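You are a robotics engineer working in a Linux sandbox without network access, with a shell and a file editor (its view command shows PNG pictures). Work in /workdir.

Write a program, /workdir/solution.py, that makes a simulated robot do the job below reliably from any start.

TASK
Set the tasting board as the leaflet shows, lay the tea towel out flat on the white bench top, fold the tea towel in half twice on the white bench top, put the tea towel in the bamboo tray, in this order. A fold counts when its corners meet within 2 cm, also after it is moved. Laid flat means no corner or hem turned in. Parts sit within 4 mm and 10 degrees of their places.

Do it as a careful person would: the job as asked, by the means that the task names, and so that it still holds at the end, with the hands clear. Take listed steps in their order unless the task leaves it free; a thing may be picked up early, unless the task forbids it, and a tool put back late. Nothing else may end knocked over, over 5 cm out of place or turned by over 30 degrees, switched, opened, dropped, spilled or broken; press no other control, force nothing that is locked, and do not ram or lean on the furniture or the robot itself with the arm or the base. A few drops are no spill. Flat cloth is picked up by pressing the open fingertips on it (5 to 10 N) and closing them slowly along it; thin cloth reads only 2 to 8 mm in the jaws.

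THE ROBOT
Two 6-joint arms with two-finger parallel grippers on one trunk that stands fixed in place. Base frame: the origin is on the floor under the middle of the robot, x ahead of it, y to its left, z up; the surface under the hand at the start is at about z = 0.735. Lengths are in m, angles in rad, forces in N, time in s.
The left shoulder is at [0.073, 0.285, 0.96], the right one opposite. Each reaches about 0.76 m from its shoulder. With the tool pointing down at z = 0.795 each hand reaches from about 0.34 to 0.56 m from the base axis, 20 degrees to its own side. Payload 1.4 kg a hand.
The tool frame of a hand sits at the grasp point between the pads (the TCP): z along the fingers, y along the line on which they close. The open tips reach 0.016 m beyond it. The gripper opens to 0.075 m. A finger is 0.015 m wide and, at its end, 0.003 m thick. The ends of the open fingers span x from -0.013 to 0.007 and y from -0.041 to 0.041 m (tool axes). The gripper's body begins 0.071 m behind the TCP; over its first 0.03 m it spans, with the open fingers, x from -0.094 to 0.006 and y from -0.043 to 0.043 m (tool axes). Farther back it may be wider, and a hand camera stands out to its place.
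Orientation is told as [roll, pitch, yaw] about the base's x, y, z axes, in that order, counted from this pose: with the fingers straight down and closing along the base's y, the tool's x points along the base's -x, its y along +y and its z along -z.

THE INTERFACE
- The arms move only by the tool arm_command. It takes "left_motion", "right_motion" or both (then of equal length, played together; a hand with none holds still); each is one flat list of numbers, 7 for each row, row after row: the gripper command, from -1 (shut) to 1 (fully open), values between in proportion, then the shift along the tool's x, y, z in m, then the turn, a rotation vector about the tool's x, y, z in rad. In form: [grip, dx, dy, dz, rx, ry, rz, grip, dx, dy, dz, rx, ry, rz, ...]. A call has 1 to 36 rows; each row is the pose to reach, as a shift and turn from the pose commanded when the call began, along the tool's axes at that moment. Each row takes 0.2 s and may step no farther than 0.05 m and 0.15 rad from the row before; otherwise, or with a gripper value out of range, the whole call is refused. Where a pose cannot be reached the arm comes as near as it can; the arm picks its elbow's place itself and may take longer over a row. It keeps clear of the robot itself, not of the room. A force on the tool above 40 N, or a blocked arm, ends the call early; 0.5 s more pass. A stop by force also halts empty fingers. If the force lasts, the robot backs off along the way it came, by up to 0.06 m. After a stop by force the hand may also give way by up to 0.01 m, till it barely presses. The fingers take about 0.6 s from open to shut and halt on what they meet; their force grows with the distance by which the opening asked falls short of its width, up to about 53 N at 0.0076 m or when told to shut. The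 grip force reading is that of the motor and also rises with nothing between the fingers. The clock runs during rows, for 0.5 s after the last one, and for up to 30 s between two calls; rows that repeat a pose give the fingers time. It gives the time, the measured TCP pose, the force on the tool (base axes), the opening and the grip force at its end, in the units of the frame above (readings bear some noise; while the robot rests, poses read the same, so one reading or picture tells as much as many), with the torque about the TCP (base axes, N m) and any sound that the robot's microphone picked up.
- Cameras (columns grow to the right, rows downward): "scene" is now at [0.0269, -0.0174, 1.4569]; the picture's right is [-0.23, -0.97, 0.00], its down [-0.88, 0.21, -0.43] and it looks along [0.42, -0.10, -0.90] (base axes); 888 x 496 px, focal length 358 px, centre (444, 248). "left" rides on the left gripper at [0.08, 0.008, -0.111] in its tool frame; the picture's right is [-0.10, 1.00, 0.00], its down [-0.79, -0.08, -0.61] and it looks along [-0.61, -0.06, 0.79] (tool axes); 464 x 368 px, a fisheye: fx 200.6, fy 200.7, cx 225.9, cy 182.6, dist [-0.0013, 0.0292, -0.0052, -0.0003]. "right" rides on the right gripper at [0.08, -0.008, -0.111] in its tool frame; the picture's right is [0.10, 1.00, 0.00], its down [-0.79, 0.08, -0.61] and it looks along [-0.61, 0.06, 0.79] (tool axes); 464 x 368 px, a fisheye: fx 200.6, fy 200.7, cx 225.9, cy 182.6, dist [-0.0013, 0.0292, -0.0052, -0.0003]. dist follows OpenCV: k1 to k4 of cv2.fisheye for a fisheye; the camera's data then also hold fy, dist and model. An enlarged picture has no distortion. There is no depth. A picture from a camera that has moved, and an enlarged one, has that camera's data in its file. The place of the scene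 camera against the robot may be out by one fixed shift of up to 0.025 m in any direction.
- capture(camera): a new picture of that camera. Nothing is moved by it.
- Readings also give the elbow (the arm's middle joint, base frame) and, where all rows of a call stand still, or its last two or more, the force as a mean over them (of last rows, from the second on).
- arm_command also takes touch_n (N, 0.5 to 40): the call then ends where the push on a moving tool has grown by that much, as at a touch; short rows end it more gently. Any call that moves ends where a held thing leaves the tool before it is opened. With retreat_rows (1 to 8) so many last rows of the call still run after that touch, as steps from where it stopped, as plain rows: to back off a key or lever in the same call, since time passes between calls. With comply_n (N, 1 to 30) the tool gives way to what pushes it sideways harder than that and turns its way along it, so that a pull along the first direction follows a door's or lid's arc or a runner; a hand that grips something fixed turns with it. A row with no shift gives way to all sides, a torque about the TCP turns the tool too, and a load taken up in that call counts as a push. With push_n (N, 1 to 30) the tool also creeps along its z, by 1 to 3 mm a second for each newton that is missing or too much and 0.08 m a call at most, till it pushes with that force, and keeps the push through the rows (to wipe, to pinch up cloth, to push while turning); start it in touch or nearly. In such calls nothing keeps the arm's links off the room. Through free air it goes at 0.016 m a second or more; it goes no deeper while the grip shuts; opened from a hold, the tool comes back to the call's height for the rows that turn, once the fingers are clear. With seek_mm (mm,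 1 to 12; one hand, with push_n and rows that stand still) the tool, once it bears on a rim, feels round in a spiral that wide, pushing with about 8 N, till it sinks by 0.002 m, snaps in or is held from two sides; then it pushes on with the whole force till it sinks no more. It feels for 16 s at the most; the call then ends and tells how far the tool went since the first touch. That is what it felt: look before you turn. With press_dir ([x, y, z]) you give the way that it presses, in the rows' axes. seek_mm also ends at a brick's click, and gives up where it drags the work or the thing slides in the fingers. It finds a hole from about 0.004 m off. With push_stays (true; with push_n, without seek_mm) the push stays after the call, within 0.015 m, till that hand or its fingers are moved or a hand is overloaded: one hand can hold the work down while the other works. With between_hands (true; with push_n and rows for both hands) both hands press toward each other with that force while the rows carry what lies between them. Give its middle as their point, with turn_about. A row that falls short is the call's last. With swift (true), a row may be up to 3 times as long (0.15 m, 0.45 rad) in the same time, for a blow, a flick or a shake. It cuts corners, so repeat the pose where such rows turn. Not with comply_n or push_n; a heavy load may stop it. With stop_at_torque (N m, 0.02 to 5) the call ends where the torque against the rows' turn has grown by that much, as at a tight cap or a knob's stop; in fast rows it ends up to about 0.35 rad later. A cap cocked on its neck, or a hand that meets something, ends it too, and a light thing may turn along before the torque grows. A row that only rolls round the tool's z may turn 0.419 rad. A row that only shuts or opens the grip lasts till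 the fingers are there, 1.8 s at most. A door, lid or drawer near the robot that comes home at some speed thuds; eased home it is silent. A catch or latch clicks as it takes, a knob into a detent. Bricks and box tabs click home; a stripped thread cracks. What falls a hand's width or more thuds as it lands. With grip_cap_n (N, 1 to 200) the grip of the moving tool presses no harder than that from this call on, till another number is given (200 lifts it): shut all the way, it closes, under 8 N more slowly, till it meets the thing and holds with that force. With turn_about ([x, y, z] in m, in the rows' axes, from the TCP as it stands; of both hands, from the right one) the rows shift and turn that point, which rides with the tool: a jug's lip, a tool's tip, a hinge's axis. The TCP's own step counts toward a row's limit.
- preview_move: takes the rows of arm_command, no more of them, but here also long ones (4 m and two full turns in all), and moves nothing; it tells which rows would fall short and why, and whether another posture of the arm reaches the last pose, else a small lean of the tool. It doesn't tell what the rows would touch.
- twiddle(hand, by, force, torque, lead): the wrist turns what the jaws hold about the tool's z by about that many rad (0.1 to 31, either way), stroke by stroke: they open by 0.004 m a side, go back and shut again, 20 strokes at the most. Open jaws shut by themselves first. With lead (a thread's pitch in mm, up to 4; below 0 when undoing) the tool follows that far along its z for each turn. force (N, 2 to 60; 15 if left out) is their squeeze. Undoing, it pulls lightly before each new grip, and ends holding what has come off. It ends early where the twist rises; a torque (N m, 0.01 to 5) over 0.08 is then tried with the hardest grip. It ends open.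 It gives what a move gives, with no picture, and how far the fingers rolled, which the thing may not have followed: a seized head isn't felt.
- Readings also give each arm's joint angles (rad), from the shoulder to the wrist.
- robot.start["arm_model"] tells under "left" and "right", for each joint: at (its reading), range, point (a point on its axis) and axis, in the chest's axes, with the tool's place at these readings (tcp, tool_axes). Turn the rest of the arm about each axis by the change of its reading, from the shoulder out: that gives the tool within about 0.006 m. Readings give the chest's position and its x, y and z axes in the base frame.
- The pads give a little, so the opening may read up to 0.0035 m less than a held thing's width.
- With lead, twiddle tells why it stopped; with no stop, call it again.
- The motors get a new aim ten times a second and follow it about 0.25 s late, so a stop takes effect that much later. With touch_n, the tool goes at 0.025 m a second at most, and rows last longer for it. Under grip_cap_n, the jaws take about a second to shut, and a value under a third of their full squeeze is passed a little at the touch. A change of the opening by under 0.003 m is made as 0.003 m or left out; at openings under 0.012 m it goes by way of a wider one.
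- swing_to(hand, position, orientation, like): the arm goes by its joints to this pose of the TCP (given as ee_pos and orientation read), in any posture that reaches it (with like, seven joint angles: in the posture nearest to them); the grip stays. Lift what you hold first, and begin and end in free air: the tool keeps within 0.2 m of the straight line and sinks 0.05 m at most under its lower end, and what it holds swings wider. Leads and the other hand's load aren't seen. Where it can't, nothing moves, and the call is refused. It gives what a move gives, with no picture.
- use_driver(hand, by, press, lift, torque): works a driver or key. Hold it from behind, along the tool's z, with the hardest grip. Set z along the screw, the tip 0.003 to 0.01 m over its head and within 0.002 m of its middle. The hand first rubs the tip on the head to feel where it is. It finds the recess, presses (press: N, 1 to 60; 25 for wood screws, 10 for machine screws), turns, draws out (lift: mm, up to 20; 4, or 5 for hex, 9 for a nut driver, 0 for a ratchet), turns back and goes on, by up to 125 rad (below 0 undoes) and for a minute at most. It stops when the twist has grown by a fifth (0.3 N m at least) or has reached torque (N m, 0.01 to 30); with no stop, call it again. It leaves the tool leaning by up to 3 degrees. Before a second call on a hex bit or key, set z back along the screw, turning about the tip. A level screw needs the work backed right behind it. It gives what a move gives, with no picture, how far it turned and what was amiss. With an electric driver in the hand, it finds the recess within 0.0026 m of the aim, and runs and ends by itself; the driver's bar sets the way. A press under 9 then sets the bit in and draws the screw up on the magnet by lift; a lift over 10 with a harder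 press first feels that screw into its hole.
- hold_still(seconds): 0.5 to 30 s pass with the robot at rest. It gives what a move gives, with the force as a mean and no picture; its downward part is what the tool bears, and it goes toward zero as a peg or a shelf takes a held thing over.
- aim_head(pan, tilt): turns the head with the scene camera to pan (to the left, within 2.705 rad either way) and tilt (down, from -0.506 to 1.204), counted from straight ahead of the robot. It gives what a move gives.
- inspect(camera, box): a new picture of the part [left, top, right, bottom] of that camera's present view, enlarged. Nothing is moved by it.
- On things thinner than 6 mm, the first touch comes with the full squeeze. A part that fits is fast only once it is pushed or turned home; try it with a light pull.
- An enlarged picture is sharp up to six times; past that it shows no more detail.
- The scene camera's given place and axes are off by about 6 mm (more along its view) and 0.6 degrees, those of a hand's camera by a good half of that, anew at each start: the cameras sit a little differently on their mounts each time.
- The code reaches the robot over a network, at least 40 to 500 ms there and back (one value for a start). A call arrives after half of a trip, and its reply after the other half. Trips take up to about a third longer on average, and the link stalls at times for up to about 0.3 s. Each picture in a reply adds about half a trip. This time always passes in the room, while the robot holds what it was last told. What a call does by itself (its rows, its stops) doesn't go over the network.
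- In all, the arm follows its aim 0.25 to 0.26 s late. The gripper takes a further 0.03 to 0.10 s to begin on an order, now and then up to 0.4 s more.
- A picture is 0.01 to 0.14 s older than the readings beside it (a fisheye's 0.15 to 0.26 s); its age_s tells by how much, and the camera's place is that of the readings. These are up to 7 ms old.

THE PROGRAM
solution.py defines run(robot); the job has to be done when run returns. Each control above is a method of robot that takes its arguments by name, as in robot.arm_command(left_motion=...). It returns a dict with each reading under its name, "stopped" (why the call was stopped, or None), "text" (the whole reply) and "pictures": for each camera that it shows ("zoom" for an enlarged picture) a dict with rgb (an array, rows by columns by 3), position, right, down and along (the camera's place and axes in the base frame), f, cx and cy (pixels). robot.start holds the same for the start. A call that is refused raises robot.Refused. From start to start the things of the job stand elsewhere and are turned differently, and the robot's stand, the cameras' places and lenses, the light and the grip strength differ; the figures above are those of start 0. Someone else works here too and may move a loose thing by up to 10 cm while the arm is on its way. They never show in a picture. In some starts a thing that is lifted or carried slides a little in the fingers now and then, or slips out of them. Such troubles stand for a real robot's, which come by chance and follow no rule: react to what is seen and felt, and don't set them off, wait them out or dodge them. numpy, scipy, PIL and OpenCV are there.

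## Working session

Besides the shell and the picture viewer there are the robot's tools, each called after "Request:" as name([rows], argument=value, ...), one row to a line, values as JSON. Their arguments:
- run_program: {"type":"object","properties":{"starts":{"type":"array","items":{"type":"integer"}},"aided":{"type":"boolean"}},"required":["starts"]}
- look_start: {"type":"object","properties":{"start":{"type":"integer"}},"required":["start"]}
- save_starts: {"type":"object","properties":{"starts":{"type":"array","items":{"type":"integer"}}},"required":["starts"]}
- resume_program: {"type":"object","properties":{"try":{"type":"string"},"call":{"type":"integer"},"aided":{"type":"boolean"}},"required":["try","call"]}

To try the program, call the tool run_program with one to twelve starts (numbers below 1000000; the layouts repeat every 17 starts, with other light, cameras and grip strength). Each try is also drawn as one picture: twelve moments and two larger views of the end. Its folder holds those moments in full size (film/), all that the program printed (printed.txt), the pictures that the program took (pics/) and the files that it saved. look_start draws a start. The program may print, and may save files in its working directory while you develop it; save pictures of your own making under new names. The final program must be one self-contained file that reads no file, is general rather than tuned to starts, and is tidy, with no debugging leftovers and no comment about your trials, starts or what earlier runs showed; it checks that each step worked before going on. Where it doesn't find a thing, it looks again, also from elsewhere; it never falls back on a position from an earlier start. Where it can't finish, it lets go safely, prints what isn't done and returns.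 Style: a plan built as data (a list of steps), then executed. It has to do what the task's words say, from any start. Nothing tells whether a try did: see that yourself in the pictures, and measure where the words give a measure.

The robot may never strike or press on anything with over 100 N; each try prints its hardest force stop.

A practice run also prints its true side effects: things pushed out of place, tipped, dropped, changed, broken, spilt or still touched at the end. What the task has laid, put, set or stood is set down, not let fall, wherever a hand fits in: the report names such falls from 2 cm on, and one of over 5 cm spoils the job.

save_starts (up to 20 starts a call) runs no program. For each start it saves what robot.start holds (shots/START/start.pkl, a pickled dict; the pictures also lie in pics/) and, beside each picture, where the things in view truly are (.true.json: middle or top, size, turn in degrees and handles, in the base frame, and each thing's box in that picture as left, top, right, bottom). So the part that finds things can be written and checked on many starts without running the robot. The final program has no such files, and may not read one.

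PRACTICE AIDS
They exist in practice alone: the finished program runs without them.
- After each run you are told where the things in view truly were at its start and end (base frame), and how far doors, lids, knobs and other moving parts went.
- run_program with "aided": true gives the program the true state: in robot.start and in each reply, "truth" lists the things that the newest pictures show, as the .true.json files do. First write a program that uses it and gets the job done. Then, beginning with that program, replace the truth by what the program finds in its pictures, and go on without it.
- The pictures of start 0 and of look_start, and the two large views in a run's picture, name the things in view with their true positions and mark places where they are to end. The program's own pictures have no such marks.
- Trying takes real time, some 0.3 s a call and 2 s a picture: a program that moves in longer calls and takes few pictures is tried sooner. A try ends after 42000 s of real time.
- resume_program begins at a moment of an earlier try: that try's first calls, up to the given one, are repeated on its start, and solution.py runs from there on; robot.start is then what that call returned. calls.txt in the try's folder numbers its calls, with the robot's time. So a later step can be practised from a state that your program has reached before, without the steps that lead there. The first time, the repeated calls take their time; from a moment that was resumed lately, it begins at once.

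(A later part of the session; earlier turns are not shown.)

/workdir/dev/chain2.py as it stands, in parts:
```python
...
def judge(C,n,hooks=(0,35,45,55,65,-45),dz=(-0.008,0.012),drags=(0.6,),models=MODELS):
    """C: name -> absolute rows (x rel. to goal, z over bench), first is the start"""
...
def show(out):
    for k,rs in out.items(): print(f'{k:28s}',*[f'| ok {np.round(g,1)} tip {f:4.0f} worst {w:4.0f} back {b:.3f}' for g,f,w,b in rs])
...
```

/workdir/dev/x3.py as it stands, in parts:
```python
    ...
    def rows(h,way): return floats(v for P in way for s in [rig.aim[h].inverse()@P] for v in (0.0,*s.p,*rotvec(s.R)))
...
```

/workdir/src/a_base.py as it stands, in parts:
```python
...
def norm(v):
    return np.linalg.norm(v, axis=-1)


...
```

```bash
cd /workdir/dev; cat > chain3.py <<'EOF'
from chain2 import *
n=int(sys.argv[1]); L=n*0.0143; C={}
for v in (0.049,0.07,0.09):
  for s in (0.45,0.7,1.0):
    for cl in ((0.012,0.03) if n==9 else (0.015,0.04)):
        u=np.array([1,-s])/np.hypot(1,s); p=np.array([-(L+0.09),L+cl]); rows=[p]
        while p[1]>L-0.035: p=p+v*u; rows.append(p)
        q=np.array([-0.045,0.3*L if n==9 else 0.15*L]); k=max(1,int(np.linalg.norm(q-p)/0.045)); 
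        if p[0]<q[0]: rows+=[p+(q-p)*(i+1)/k for i in range(k)]
        C[f'v{v} s{s} c{cl}']=rows
show(judge(C,n,hooks=(0,35,45,55,65,-45),dz=(-0.006,0.008),drags=(0.8,)))
EOF
(timeout 560 python3 chain3.py 9 > /tmp/c9.txt &) ; timeout 560 python3 chain3.py 19; sleep 2; cat /tmp/c9.txt
```

```text
v0.049 s0.45 c0.015          | ok [1.  1.  1.  1.  0.8 1. ] tip   -9 worst   -0 back -0.400
v0.049 s0.45 c0.04           | ok [0. 0. 0. 0. 0. 0.] tip   -2 worst    4 back -0.400
v0.049 s0.7 c0.015           | ok [1.  1.  0.5 0.5 0.2 1. ] tip   -4 worst    0 back -0.400
v0.049 s0.7 c0.04            | ok [1.  1.  1.  0.7 0.5 1. ] tip  -12 worst   -8 back -0.400
v0.049 s1.0 c0.015           | ok [1. 1. 0. 0. 0. 1.] tip   -1 worst    0 back -0.400
v0.049 s1.0 c0.04            | ok [1. 1. 1. 1. 0. 1.] tip  -13 worst  -11 back -0.400
v0.07 s0.45 c0.015           | ok [1. 1. 1. 1. 1. 1.] tip  -11 worst    0 back -0.400
v0.07 s0.45 c0.04            | ok [0. 0. 0. 0. 0. 0.] tip  -18 worst  -11 back -0.400
v0.07 s0.7 c0.015            | ok [1.  0.7 0.5 0.5 0.  1. ] tip   -2 worst    0 back -0.400
v0.07 s0.7 c0.04             | ok [1. 1. 1. 1. 1. 1.] tip  -21 worst  -18 back -0.400
v0.07 s1.0 c0.015            | ok [1. 1. 0. 0. 0. 1.] tip   -0 worst    0 back -0.400
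v0.07 s1.0 c0.04             | ok [1.  1.  0.8 0.5 0.3 1. ] tip  -11 worst   -5 back -0.400
v0.09 s0.45 c0.015           | ok [0.  0.  0.  0.  0.2 0.2] tip   -9 worst    0 back -0.400
v0.09 s0.45 c0.04            | ok [0. 0. 0. 0. 0. 0.] tip  -29 worst  -23 back -0.400
v0.09 s0.7 c0.015            | ok [1.  1.  0.5 0.3 0.  1. ] tip   -0 worst    0 back -0.410
v0.09 s0.7 c0.04             | ok [0.7 0.7 0.7 0.7 0.8 1. ] tip  -20 worst  -11 back -0.400
v0.09 s1.0 c0.015            | ok [1.  0.7 0.  0.  0.  1. ] tip   -0 worst    0 back -0.400
v0.09 s1.0 c0.04             | ok [1.  1.  0.5 0.3 0.2 1. ] tip   -6 worst   -1 back -0.400
v0.049 s0.45 c0.012          | ok [1.  1.  1.  0.8 0.5 1. ] tip  -10 worst   -7 back -0.257
v0.049 s0.45 c0.03           | ok [0.5 0.  0.  0.  0.  0.8] tip   -1 worst    4 back -0.257
v0.049 s0.7 c0.012           | ok [1.  1.  1.  0.5 0.3 1. ] tip   -8 worst   -2 back -0.257
v0.049 s0.7 c0.03            | ok [1.  1.  0.5 0.3 0.  1. ] tip   -8 worst   -3 back -0.257
v0.049 s1.0 c0.012           | ok [1. 1. 0. 0. 0. 1.] tip   -6 worst   -1 back -0.257
v0.049 s1.0 c0.03            | ok [1.  1.  0.3 0.2 0.  1. ] tip  -10 worst   -7 back -0.257
v0.07 s0.45 c0.012           | ok [1. 1. 1. 1. 1. 1.] tip  -13 worst   -4 back -0.257
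v0.07 s0.45 c0.03            | ok [0.5 0.  0.  0.  0.  0. ] tip  -13 worst   -7 back -0.257
v0.07 s0.7 c0.012            | ok [1.  1.  1.  0.5 0.5 1. ] tip   -9 worst   -1 back -0.257
v0.07 s0.7 c0.03             | ok [1.  1.  1.  1.  0.8 1. ] tip  -19 worst  -14 back -0.257
v0.07 s1.0 c0.012            | ok [1.  0.5 0.5 0.  0.  1. ] tip   -5 worst   -0 back -0.257
v0.07 s1.0 c0.03             | ok [1.  1.  1.  1.  0.5 1. ] tip  -16 worst  -14 back -0.257
v0.09 s0.45 c0.012           | ok [0.5 0.5 0.5 0.8 0.8 0.7] tip  -16 worst   -2 back -0.257
v0.09 s0.45 c0.03            | ok [0.  0.  0.  0.  0.2 0. ] tip  -23 worst  -17 back -0.257
v0.09 s0.7 c0.012            | ok [1.  1.  1.  0.5 0.5 1. ] tip   -9 worst   -0 back -0.264
v0.09 s0.7 c0.03             | ok [1. 1. 1. 1. 1. 1.] tip  -25 worst  -21 back -0.257
v0.09 s1.0 c0.012            | ok [1.  1.  0.3 0.  0.  1. ] tip   -4 worst    0 back -0.257
v0.09 s1.0 c0.03             | ok [1.  1.  1.  1.  0.5 1. ] tip  -18 worst  -13 back -0.257
```

```bash
cd /workdir; grep -E "TRUE (hung|laid|opened|look)|LAY|gaps|stroke |FOLD|STEP|PRINT" runs/033_start192/dbg.txt | cut -c1-260; grep -h "TRUE hung" runs/018_start19[0-8]/dbg.txt | cut -c1-220 | head -30
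```

```text
   0    0.0 STEP look the bench over
   8  727.4 STEP lay the towel out flat
  32  747.8 TRUE look 0.95 0.751 [[331, 202, 736], [321, -20, 736], [531, -79, 736], [570, 187, 736]]
  32  747.8 gaps 34/28 16/8 16/18 29/21 0/0 0/0 0/0 0/0 0.975
  32  747.8 stroke left [ 0.259 -0.052] [-0.732 -0.681] 0.0343 0.028 [-0.732 -0.681] 0.01 9.0
  62  783.7 TRUE look 0.95 0.752 [[282, 169, 736], [276, -60, 736], [489, -113, 736], [524, 152, 736]]
  62  783.7 gaps 34/28 15/9 17/17 26/20 0/0 0/0 0/0 0/0 0.9802
  62  783.7 stroke left [0.243 0.198] [-0.811  0.585] 0.0255 0.0202 [-0.811  0.585] 0.01 9.0
  86  809.5 TRUE look 0.95 0.75 [[231, 201, 736], [269, -48, 736], [479, -98, 736], [504, 170, 736]]
  86  809.5 gaps 34/28 19/7 14/18 1/3 0/0 0/0 0/0 0/0 0.9833
  86  809.5 stroke left [0.513 0.192] [0.594 0.805] 0.0145 0.0183 [0.594 0.805] 0.01 9.0
 110  837.4 TRUE look 0.96 0.752 [[252, 219, 736], [294, -29, 736], [504, -67, 736], [528, 203, 736]]
 110  837.4 gaps 34/27 17/6 11/15 0/3 0/0 0/0 0/0 0/0 0.9856
 110  837.4 stroke right [ 0.527 -0.069] [ 0.914 -0.405] 0.0173 0.0064 [ 0.914 -0.405] 0.01 9.0
 134  867.8 TRUE look 0.96 0.746 [[275, 189, 736], [336, -55, 736], [556, -85, 736], [551, 186, 736]]
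 134  867.8 gaps 35/27 12/5 13/15 0/3 0/0 1/0 0/0 0/0 0.9792
 134  867.8 stroke left [0.556 0.209] [0.567 0.824] 0.0129 0.0147 [0.567 0.824] 0.01 9.0
 158  896.1 TRUE look 0.96 0.748 [[297, 214, 736], [360, -31, 736], [580, -53, 736], [574, 219, 736]]
 158  896.1 gaps 35/27 11/7 12/16 0/3 0/0 0/0 0/0 0/0 0.9873
 158  896.1 LAY over
 186  937.2 TRUE hung 0.2137 0.14 1.065 [[428, 226, 795], [430, -24, 833], [413, -17, 1043], [433, 205, 1029]] ('l', [437, 211, 1050], 2.1) ('r', [405, 0, 1056], 3.5)
 189  945.2 TRUE laid 0.8 0.769 [[555, 228, 747], [489, -22, 758], [305, -12, 752], [321, 222, 743]] ('l', [325, 215, 746], 2.1) ('r', [298, 19, 749], 3.2)
 191  947.4 TRUE opened 0.83 0.761 [[555, 228, 746], [489, -22, 758], [294, -22, 740], [321, 230, 739]] ('l', [308, 221, 748], 20.3) ('r', [275, 25, 753], 20.3)
 201  955.0 TRUE look 0.83 0.763 [[555, 228, 746], [489, -22, 758], [294, -23, 740], [321, 230, 739]]
 201  955.0 gaps 52/12 32/23 0/1 45/11 0/0 0/0 0/0 41/0 0.8518
 201  955.0 stroke left [ 0.223 -0.021] [-0.926 -0.378] 0.0517 0.012 [-0.926 -0.378] 0.01 9.0
 228  989.6 TRUE look 0.86 0.76 [[543, 210, 748], [465, -34, 758], [261, -37, 738], [308, 224, 740]]
 228  989.6 gaps 42/7 32/24 0/1 42/15 0/0 0/0 0/0 30/0 0.8816
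 228  989.6 stroke left [0.25  0.262] [-0.808  0.59 ] 0.0417 0.0153 [-0.808  0.59 ] 0.01 9.0
 252 1015.7 TRUE look 0.87 0.757 [[517, 240, 745], [455, -11, 757], [250, -22, 739], [277, 247, 741]]
 252 1015.7 gaps 39/8 33/23 0/1 31/7 0/0 0/0 0/0 27/0 0.9005
 252 1015.7 stroke right [ 0.481 -0.042] [ 0.855 -0.518] 0.0328 0.0233 [ 0.855 -0.518] 0.01 9.0
 276 1045.8 TRUE look 0.87 0.757 [[533, 217, 746], [493, -39, 757], [286, -65, 739], [294, 207, 741]]
 276 1045.8 gaps 38/8 28/20 0/1 31/6 0/0 0/0 0/0 28/0 0.9081
 276 1045.8 stroke left [ 0.228 -0.06 ] [-0.973 -0.23 ] 0.0384 0.0079 [-0.973 -0.23 ] 0.01 9.0
 300 1076.7 TRUE look 0.86 0.757 [[518, 193, 747], [454, -55, 757], [248, -70, 740], [281, 199, 741]]
 300 1076.7 gaps 41/8 31/22 0/1 33/7 1/0 0/0 1/0 30/0 0.8866
 300 1076.7 stroke left [0.222 0.228] [-0.9    0.436] 0.0331 0.007 [-0.9    0.436] 0.01 9.0
 324 1102.1 TRUE look 0.88 0.756 [[489, 220, 744], [442, -35, 756], [234, -57, 739], [251, 216, 741]]
 324 1102.1 gaps 37/8 31/22 0/2 27/2 0/0 0/0 0/0 27/0 0.9047
 324 1102.1 stroke left [0.184 0.093] [-1.     0.019] 0.0266 0.0 [-0.877 -0.48 ] 0.01 9.0
 348 1131.4 TRUE look 0.94 0.756 [[449, 217, 748], [416, -35, 756], [193, -72, 754], [179, 197, 753]]
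 348 1131.4 gaps 23/2 31/23 1/2 23/3 0/0 0/0 1/0 22/0 0.914
 348 1131.4 LAY over
 373 1167.3 TRUE hung 0.1678 0.18 1.063 [[456, 189, 1047], [445, 6, 1012], [431, -23, 827], [409, 181, 797]] ('l', [434, 188, 1051], 2.4) ('r', [405, 23, 1055], 2.4)
 376 1175.5 TRUE laid 0.54 0.772 [[342, 197, 747], [342, 34, 761], [504, 40, 757], [513, 158, 746]] ('l', [325, 192, 747], 2.4) ('r', [299, 42, 748], 2.4)
 378 1177.7 TRUE opened 0.57 0.769 [[339, 211, 756], [338, 26, 769], [504, 40, 757], [513, 158, 746]] ('l', [308, 198, 748], 20.3) ('r', [276, 47, 751], 20.3)
 388 1185.3 TRUE look 0.58 0.77 [[336, 211, 758], [336, 25, 770], [504, 40, 757], [513, 158, 746]]
 388 1185.3 LAY out
 415 1223.9 TRUE hung 0.2732 0.26 1.083 [[412, 117, 876], [403, -40, 1083], [420, 28, 962], [444, 221, 1045]] ('l', [437, 242, 1051], 2.4) ('r', [403, -29, 1057], 3.2)
 418 1231.9 TRUE laid 0.5 0.789 [[357, 130, 736], [521, -36, 789], [471, 15, 742], [552, 203, 746]] ('l', [548, 225, 748], 2.4) ('r', [518, -31, 754], 3.2)
 420 1235.7 TRUE opened 0.54 0.765 [[351, 136, 736], [544, -26, 765], [474, 21, 754], [555, 258, 737]] ('l', [556, 250, 737], 47.6) ('r', [532, -33, 736], 47.9)
 430 1244.1 TRUE look 0.56 0.767 [[348, 132, 736], [517, -29, 766], [468, 13, 754], [557, 239, 738]]
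 430 1244.1 LAY out
 456 1281.6 TRUE hung 0.2694 0.34 1.089 [[375, 105, 888], [411, -29, 1080], [437, 7, 976], [439, 219, 1028]] ('l', [439, 240, 1051], 2.4) ('r', [404, -27, 1057], 3.2)
 459 1289.6 TRUE laid 0.53 0.789 [[354, 120, 736], [527, -31, 780], [480, -6, 757], [539, 204, 737]] ('l', [550, 222, 747], 2.4) ('r', [518, -30, 753], 3.2)
 461 1293.6 TRUE opened 0.58 0.764 [[351, 137, 736], [535, -41, 759], [485, 2, 748], [554, 234, 736]] ('l', [559, 244, 736], 48.3) ('r', [525, -38, 734], 47.9)
 471 1301.8 TRUE look 0.59 0.764 [[344, 127, 736], [526, -45, 760], [471, -3, 752], [557, 221, 737]]
 471 1301.8 LAY out
 496 1337.9 TRUE hung 0.2561 0.3 1.086 [[385, 112, 873], [394, -44, 1081], [428, 9, 955], [462, 216, 1027]] ('l', [437, 232, 1050], 2.1) ('r', [403, -22, 1055], 2.4)
 499 1345.7 TRUE laid 0.53 0.776 [[353, 124, 736], [518, -48, 776], [468, 2, 748], [564, 208, 737]] ('l', [556, 216, 749], 2.1) ('r', [519, -26, 747], 2.4)
 501 1349.2 TRUE opened 0.58 0.764 [[346, 134, 736], [534, -40, 762], [466, 17, 749], [578, 263, 735]] ('l', [562, 243, 736], 47.6) ('r', [523, -36, 735], 47.6)
 511 1357.8 TRUE look 0.57 0.761 [[345, 129, 736], [531, -41, 757], [462, 14, 751], [581, 241, 739]]
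 511 1357.8 LAY out
 535 1394.5 TRUE hung 0.1879 0.16 1.088 [[420, 0, 1038], [466, 5, 821], [440, 224, 828], [418, 220, 1051]] ('l', [435, 198, 1051], 2.4) ('r', [409, 12, 1055], 2.1)
 538 1402.5 TRUE laid 0.85 0.78 [[332, -3, 743], [559, -52, 736], [583, 201, 736], [349, 216, 736]] ('l', [336, 201, 747], 2.4) ('r', [310, 30, 749], 2.1)
 540 1406.2 TRUE opened 0.92 0.75 [[262, -38, 741], [552, -59, 736], [561, 193, 736], [294, 205, 736]] ('l', [315, 229, 728], 47.9) ('r', [285, 10, 731], 47.6)
 551 1420.4 TRUE look 0.93 0.75 [[264, -44, 742], [552, -59, 736], [561, 193, 736], [294, 205, 736]]
 551 1420.4 gaps 10/3 8/7 19/7 21/17 0/0 0/0 1/0 3/0 0.9555
 551 1420.4 stroke left [0.27  0.246] [-0.472  0.882] 0.0212 0.0174 [-0.472  0.882] 0.01 9.0
 575 1446.6 TRUE look 0.96 0.75 [[222, -1, 743], [512, -30, 736], [529, 226, 736], [261, 260, 736]]
 575 1446.6 gaps 3/5 8/5 14/8 14/17 0/0 0/0 0/0 0/0 0.9991
 575 1446.6 stroke left [0.529 0.261] [0.592 0.806] 0.0144 0.0084 [0.592 0.806] 0.01 9.0
 599 1474.6 TRUE look 0.96 0.75 [[268, 30, 743], [561, 19, 736], [570, 279, 736], [295, 289, 736]]
 599 1474.6 gaps 4/4 9/6 7/2 15/16 0/0 0/0 0/0 0/0 1.0005
 599 1474.6 LAY over
 624 1511.5 TRUE hung 0.1995 0.16 1.069 [[389, -54, 802], [420, 4, 1042], [440, 185, 1040], [434, 198, 799]] ('l', [436, 204, 1050], 2.4) ('r', [405, 7, 1056], 2.4)
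 627 1519.6 TRUE laid 0.82 0.775 [[519, -80, 738], [307, 8, 742], [325, 197, 737], [551, 186, 749]] ('l', [326, 207, 746], 2.4) ('r', [298, 26, 750], 2.4)
 629 1521.8 TRUE opened 0.85 0.758 [[519, -80, 738], [324, -6, 737], [325, 207, 737], [551, 187, 749]] ('l', [310, 212, 747], 19.6) ('r', [275, 31, 754], 19.6)
 639 1529.4 TRUE look 0.85 0.765 [[519, -80, 738], [324, -6, 737], [329, 202, 744], [551, 186, 749]]
 639 1529.4 gaps 56/19 4/5 14/15 37/15 0/0 0/0 0/0 36/0 0.8727
 639 1529.4 stroke left [ 0.223 -0.028] [-0.952 -0.306] 0.0558 0.019 [-0.952 -0.306] 0.01 9.0
 666 1564.2 TRUE look 0.97 0.761 [[489, -95, 738], [203, -30, 736], [272, 221, 761], [537, 167, 749]]
 666 1564.2 gaps 4/4 4/5 15/15 13/7 0/0 0/0 0/0 0/0 1.0051
 666 1564.2 stroke left [0.545 0.194] [0.606 0.796] 0.0147 0.0153 [0.606 0.796] 0.01 9.0
 690 1592.2 TRUE look 0.97 0.761 [[548, -51, 739], [258, -10, 736], [304, 247, 761], [573, 216, 749]]
 690 1592.2 gaps 4/4 3/6 14/15 12/8 0/0 0/0 0/0 0/0 1.0115
 690 1592.2 stroke left [0.292 0.283] [-0.428  0.904] 0.0124 0.0083 [-0.428  0.904] 0.01 9.0
 714 1617.3 TRUE look 0.98 0.758 [[514, -9, 738], [226, 41, 736], [274, 304, 758], [546, 256, 749]]
 714 1617.3 gaps 3/4 4/5 13/16 8/9 0/0 0/0 0/0 0/0 1.0197
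 714 1617.3 PRINT spread True 0.98 [267 268 276 292 386 395]
 714 1617.3 STEP fold the towel in half
 722 1617.3 TRUE look 0.98 0.758 [[514, -9, 738], [226, 41, 736], [274, 304, 758], [546, 256, 749]]
 756 1667.2 TRUE hung [0, 0] 0.12 0.894 [[382, 16, 748], [360, 32, 749], [391, 303, 770], [431, 274, 763]] ('l', [405, 303, 884], 2.1) ('r', [363, 29, 883], 2.1)
 759 1675.9 TRUE laid [[0.74, -0.08, -0.67], [0.7, -0.19, -0.69]] 0.51 0.752 [[540, -21, 737], [490, 34, 736], [531, 280, 736], [532, 247, 752]] ('l', [406, 271, 740], 2.1) ('r', [387, -6, 748], 2.1)
 761 1678.6 TRUE opened 0.5 0.753 [[539, -22, 737], [490, 34, 736], [537, 275, 736], [537, 243, 752]] ('l', [411, 271, 744], 12.3) ('r', [392, -7, 752], 11.9)
 772 1689.8 TRUE look 0.5 0.753 [[539, -22, 737], [490, 34, 736], [537, 275, 736], [537, 243, 752]]
 772 1689.8 FOLD1 [0.156 0.3   0.137 0.301] [0.154 0.305 0.154 0.305] [0.003 0.011 0.015 0.001]
 772 1689.8 PRINT fold_once True 0.5 [ 36  74 215 246 265 297]
 772 1689.8 STEP fold the towel in half again
 780 1689.8 TRUE look 0.5 0.753 [[539, -22, 737], [490, 34, 736], [537, 275, 736], [537, 243, 752]]
 806 1730.6 TRUE hung [0] 0.18 0.903 [[551, 117, 761], [468, 95, 736], [494, 221, 736], [531, 153, 781]] ('l', [465, 136, 893], 2.1)
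 809 1738.8 TRUE laid [[-0.01, -0.72, -0.69]] 0.22 0.784 [[425, 69, 759], [350, 74, 736], [360, 198, 736], [424, 106, 745]] ('l', [355, 211, 742], 2.1)
 811 1741.0 TRUE opened 0.23 0.782 [[425, 68, 758], [350, 74, 736], [360, 197, 736], [424, 105, 746]] ('l', [353, 203, 747], 14.0)
 822 1748.7 TRUE look 0.23 0.782 [[425, 68, 758], [350, 74, 736], [360, 197, 736], [424, 105, 746]]
 822 1748.7 FOLD2 [0.16  0.065 0.135 0.109] [0.156 0.117 0.156 0.117] [0.003 0.01  0.007 0.002]
 822 1748.7 PRINT fold_again True 0.23 [ 39  78  81 113 123 146]
 822 1748.7 STEP put the towel in the tray
 830 1748.7 TRUE look 0.23 0.782 [[425, 68, 758], [350, 74, 736], [360, 197, 736], [424, 105, 746]]
 844 1771.1 PRINT put the towel in the tray: the fingers didn't get round the folded towel
 846 1772.9 TRUE opened 0.23 0.782 [[425, 68, 757], [350, 74, 736], [360, 197, 736], [424, 105, 746]] ('l', [292, 188, 738], 35.7)
 858 1780.8 TRUE look 0.23 0.782 [[425, 68, 757], [350, 74, 736], [360, 197, 736], [424, 105, 746]]
 872 1801.4 PRINT put the towel in the tray: the fingers didn't get round the folded towel
 874 1803.2 TRUE opened 0.23 0.782 [[426, 67, 757], [350, 74, 736], [360, 197, 736], [424, 105, 746]] ('l', [295, 185, 738], 35.7)
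 877 1807.1 PRINT put_in_tray False 0.23 [ 40  79  81 113 123 147]
 353  427.1 TRUE hung 0.2 1.072 [[471, 223, 1025], [451, 106, 921], [442, -63, 1049], [501, 64, 883]] ('l', [475, 209, 1045], 3.6) ('r', [446, -70, 1047], 3.9)
 384  484.4 TRUE hung 0.16 1.064 [[459, 193, 1041], [476, 180, 810], [437, -67, 809], [453, -36, 1036]] ('l', [470, 182, 1045], 2.0) ('r', [451, -41, 1048], 2.5)
 414  542.4 TRUE hung 0.17 1.068 [[483, -71, 822], [460, 201, 846], [462, 177, 1034], [435, -41, 1030]] ('l', [468, 175, 1047], 2.2) ('r', [452, -32, 1044], 2.8)
 445  604.8 TRUE hung 0.14 1.058 [[433, -38, 1028], [437, -38, 785], [496, 230, 806], [454, 188, 1039]] ('l', [471, 186, 1045], 2.2) ('r', [451, -45, 1046], 1.7)
 501  707.7 TRUE hung 0.15 1.072 [[443, -39, 1033], [463, -60, 823], [487, 199, 808], [471, 174, 1037]] ('l', [470, 177, 1047], 2.0) ('r', [447, -37, 1046], 2.0)
 531  762.5 TRUE hung 0.15 1.068 [[436, -100, 823], [430, -50, 1031], [480, 175, 1043], [465, 183, 795]] ('l', [471, 177, 1049], 2.5) ('r', [448, -39, 1046], 2.5)
 558  821.1 TRUE hung 0.15 1.071 [[432, -109, 846], [463, -22, 1022], [477, 185, 1029], [467, 160, 796]] ('l', [472, 193, 1047], 2.0) ('r', [447, -55, 1045], 2.5)
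 585  871.2 TRUE hung 0.14 1.073 [[447, -35, 1038], [446, -58, 823], [484, 201, 801], [470, 162, 1037]] ('l', [469, 169, 1046], 2.5) ('r', [448, -30, 1048], 2.5)
 612  921.0 TRUE hung 0.16 1.07 [[442, -40, 1034], [446, -57, 820], [491, 216, 823], [467, 171, 1049]] ('l', [470, 176, 1046], 2.5) ('r', [448, -38, 1046], 2.2)
 640  975.6 TRUE hung 0.13 0.891 [[441, -77, 758], [444, -58, 766], [468, 217, 744], [458, 199, 754]] ('l', [471, 214, 879], 2.8) ('r', [432, -62, 878], 3.4)
 672 1028.8 TRUE hung 0.1 0.897 [[377, 38, 742], [385, 42, 753], [365, 79, 748], [365, 78, 772]] ('l', [422, 63, 868], 3.4)
 703 1083.0 TRUE hung 0.12 0.942 [[409, 52, 812], [436, 75, 805], [418, 86, 779], [415, 65, 833]] ('l', [478, 48, 925], 3.9)
 310  303.6 TRUE hung 0.22 1.086 [[453, 133, 1060], [414, 48, 909], [435, -103, 1057], [457, -11, 944]] ('l', [425, 135, 1048], 2.9) ('r', [429, -85, 1046], 3.8)
 341  356.6 TRUE hung 0.13 1.07 [[461, 103, 1060], [441, -87, 1033], [403, -90, 795], [404, -14, 846]] ('l', [427, 121, 1048], 2.9) ('r', [425, -72, 1047], 1.9)
 448  513.4 TRUE hung 0.19 1.079 [[465, 117, 1067], [439, -62, 970], [432, -186, 994], [383, 31, 845]] ('l', [429, 148, 1041], 3.4) ('r', [428, -97, 1051], 4.4)
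 500  597.4 TRUE hung 0.14 1.068 [[476, 127, 803], [421, -111, 809], [420, -87, 1022], [437, 77, 1030]] ('l', [429, 121, 1044], 2.7) ('r', [431, -72, 1047], 2.9)
 527  641.3 TRUE hung 0.17 1.07 [[477, 151, 826], [429, -84, 831], [439, -66, 1041], [434, 78, 1019]] ('l', [427, 102, 1048], 2.7) ('r', [430, -55, 1047], 2.3)
 567  697.0 TRUE hung 0.16 1.088 [[431, 128, 1051], [412, -109, 1061], [408, -160, 851], [425, 92, 812]] ('l', [429, 134, 1057], 1.9) ('r', [429, -83, 1054], 3.6)
 604  751.7 TRUE hung 0.17 1.057 [[407, 150, 798], [382, -109, 808], [438, -113, 1041], [448, 129, 1035]] ('l', [434, 144, 1043], 2.3) ('r', [431, -92, 1044], 1.9)
 631  802.9 TRUE hung 0.15 1.078 [[436, 103, 1021], [434, -94, 1041], [496, -131, 830], [461, 132, 814]] ('l', [431, 126, 1045], 2.1) ('r', [430, -76, 1045], 2.5)
 662  853.2 TRUE hung 0.12 0.89 [[454, 178, 752], [395, -106, 738], [448, -136, 772], [466, 138, 758]] ('l', [433, 168, 872], 2.7) ('r', [425, -107, 872], 2.3)
 694  898.8 TRUE hung 0.09 0.89 [[328, 39, 736], [345, 13, 746], [364, 9, 736], [358, 16, 744]] ('l', [386, 33, 878], 9.0)
 722  946.2 TRUE hung 0.12 0.944 [[372, -7, 792], [417, -9, 796], [378, 21, 801], [374, 21, 803]] ('l', [422, 2, 927], 5.5)
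 285  227.0 TRUE hung 0.16 1.065 [[386, 232, 858], [429, 26, 788], [448, 10, 1026], [470, 210, 1025]] ('l', [431, 207, 1050], 1.8) ('r', [405, -7, 1046], 2.1)
 322  282.3 TRUE hung 0.2 1.066 [[448, 238, 821], [432, 180, 1035], [430, 25, 1005], [440, -20, 806]] ('l', [428, 188, 1048], 2.4) ('r', [408, 15, 1046], 2.4)
 368  355.5 TRUE hung 0.19 1.072 [[453, -55, 1001], [400, 144, 896], [431, 221, 1033], [412, -13, 1051]] ('l', [431, 221, 1046], 3.2) ('r', [408, -19, 1047], 3.5)
 460  473.2 TRUE hung 0.24 1.082 [[424, -56, 1045], [471, 105, 928], [462, 198, 1054], [382, -10, 1067]] ('l', [428, 205, 1048], 4.2) ('r', [401, -10, 1045], 5.3)
 494  523.2 TRUE hung 0.17 1.066 [[397, -53, 862], [456, 203, 842], [450, 213, 1038], [382, -34, 1020]] ('l', [429, 216, 1047], 2.4) ('r', [404, -15, 1043], 2.8)
 525  574.4 TRUE hung 0.16 1.062 [[435, 9, 1027], [417, 154, 1011], [398, 252, 811], [402, -4, 786]] ('l', [427, 184, 1046], 2.4) ('r', [403, 11, 1043], 2.4)
 562  631.4 TRUE hung 0.11 1.056 [[420, -18, 1023], [414, -2, 790], [429, 244, 795], [439, 188, 1031]] ('l', [431, 208, 1046], 2.1) ('r', [405, -7, 1046], 1.8)
```

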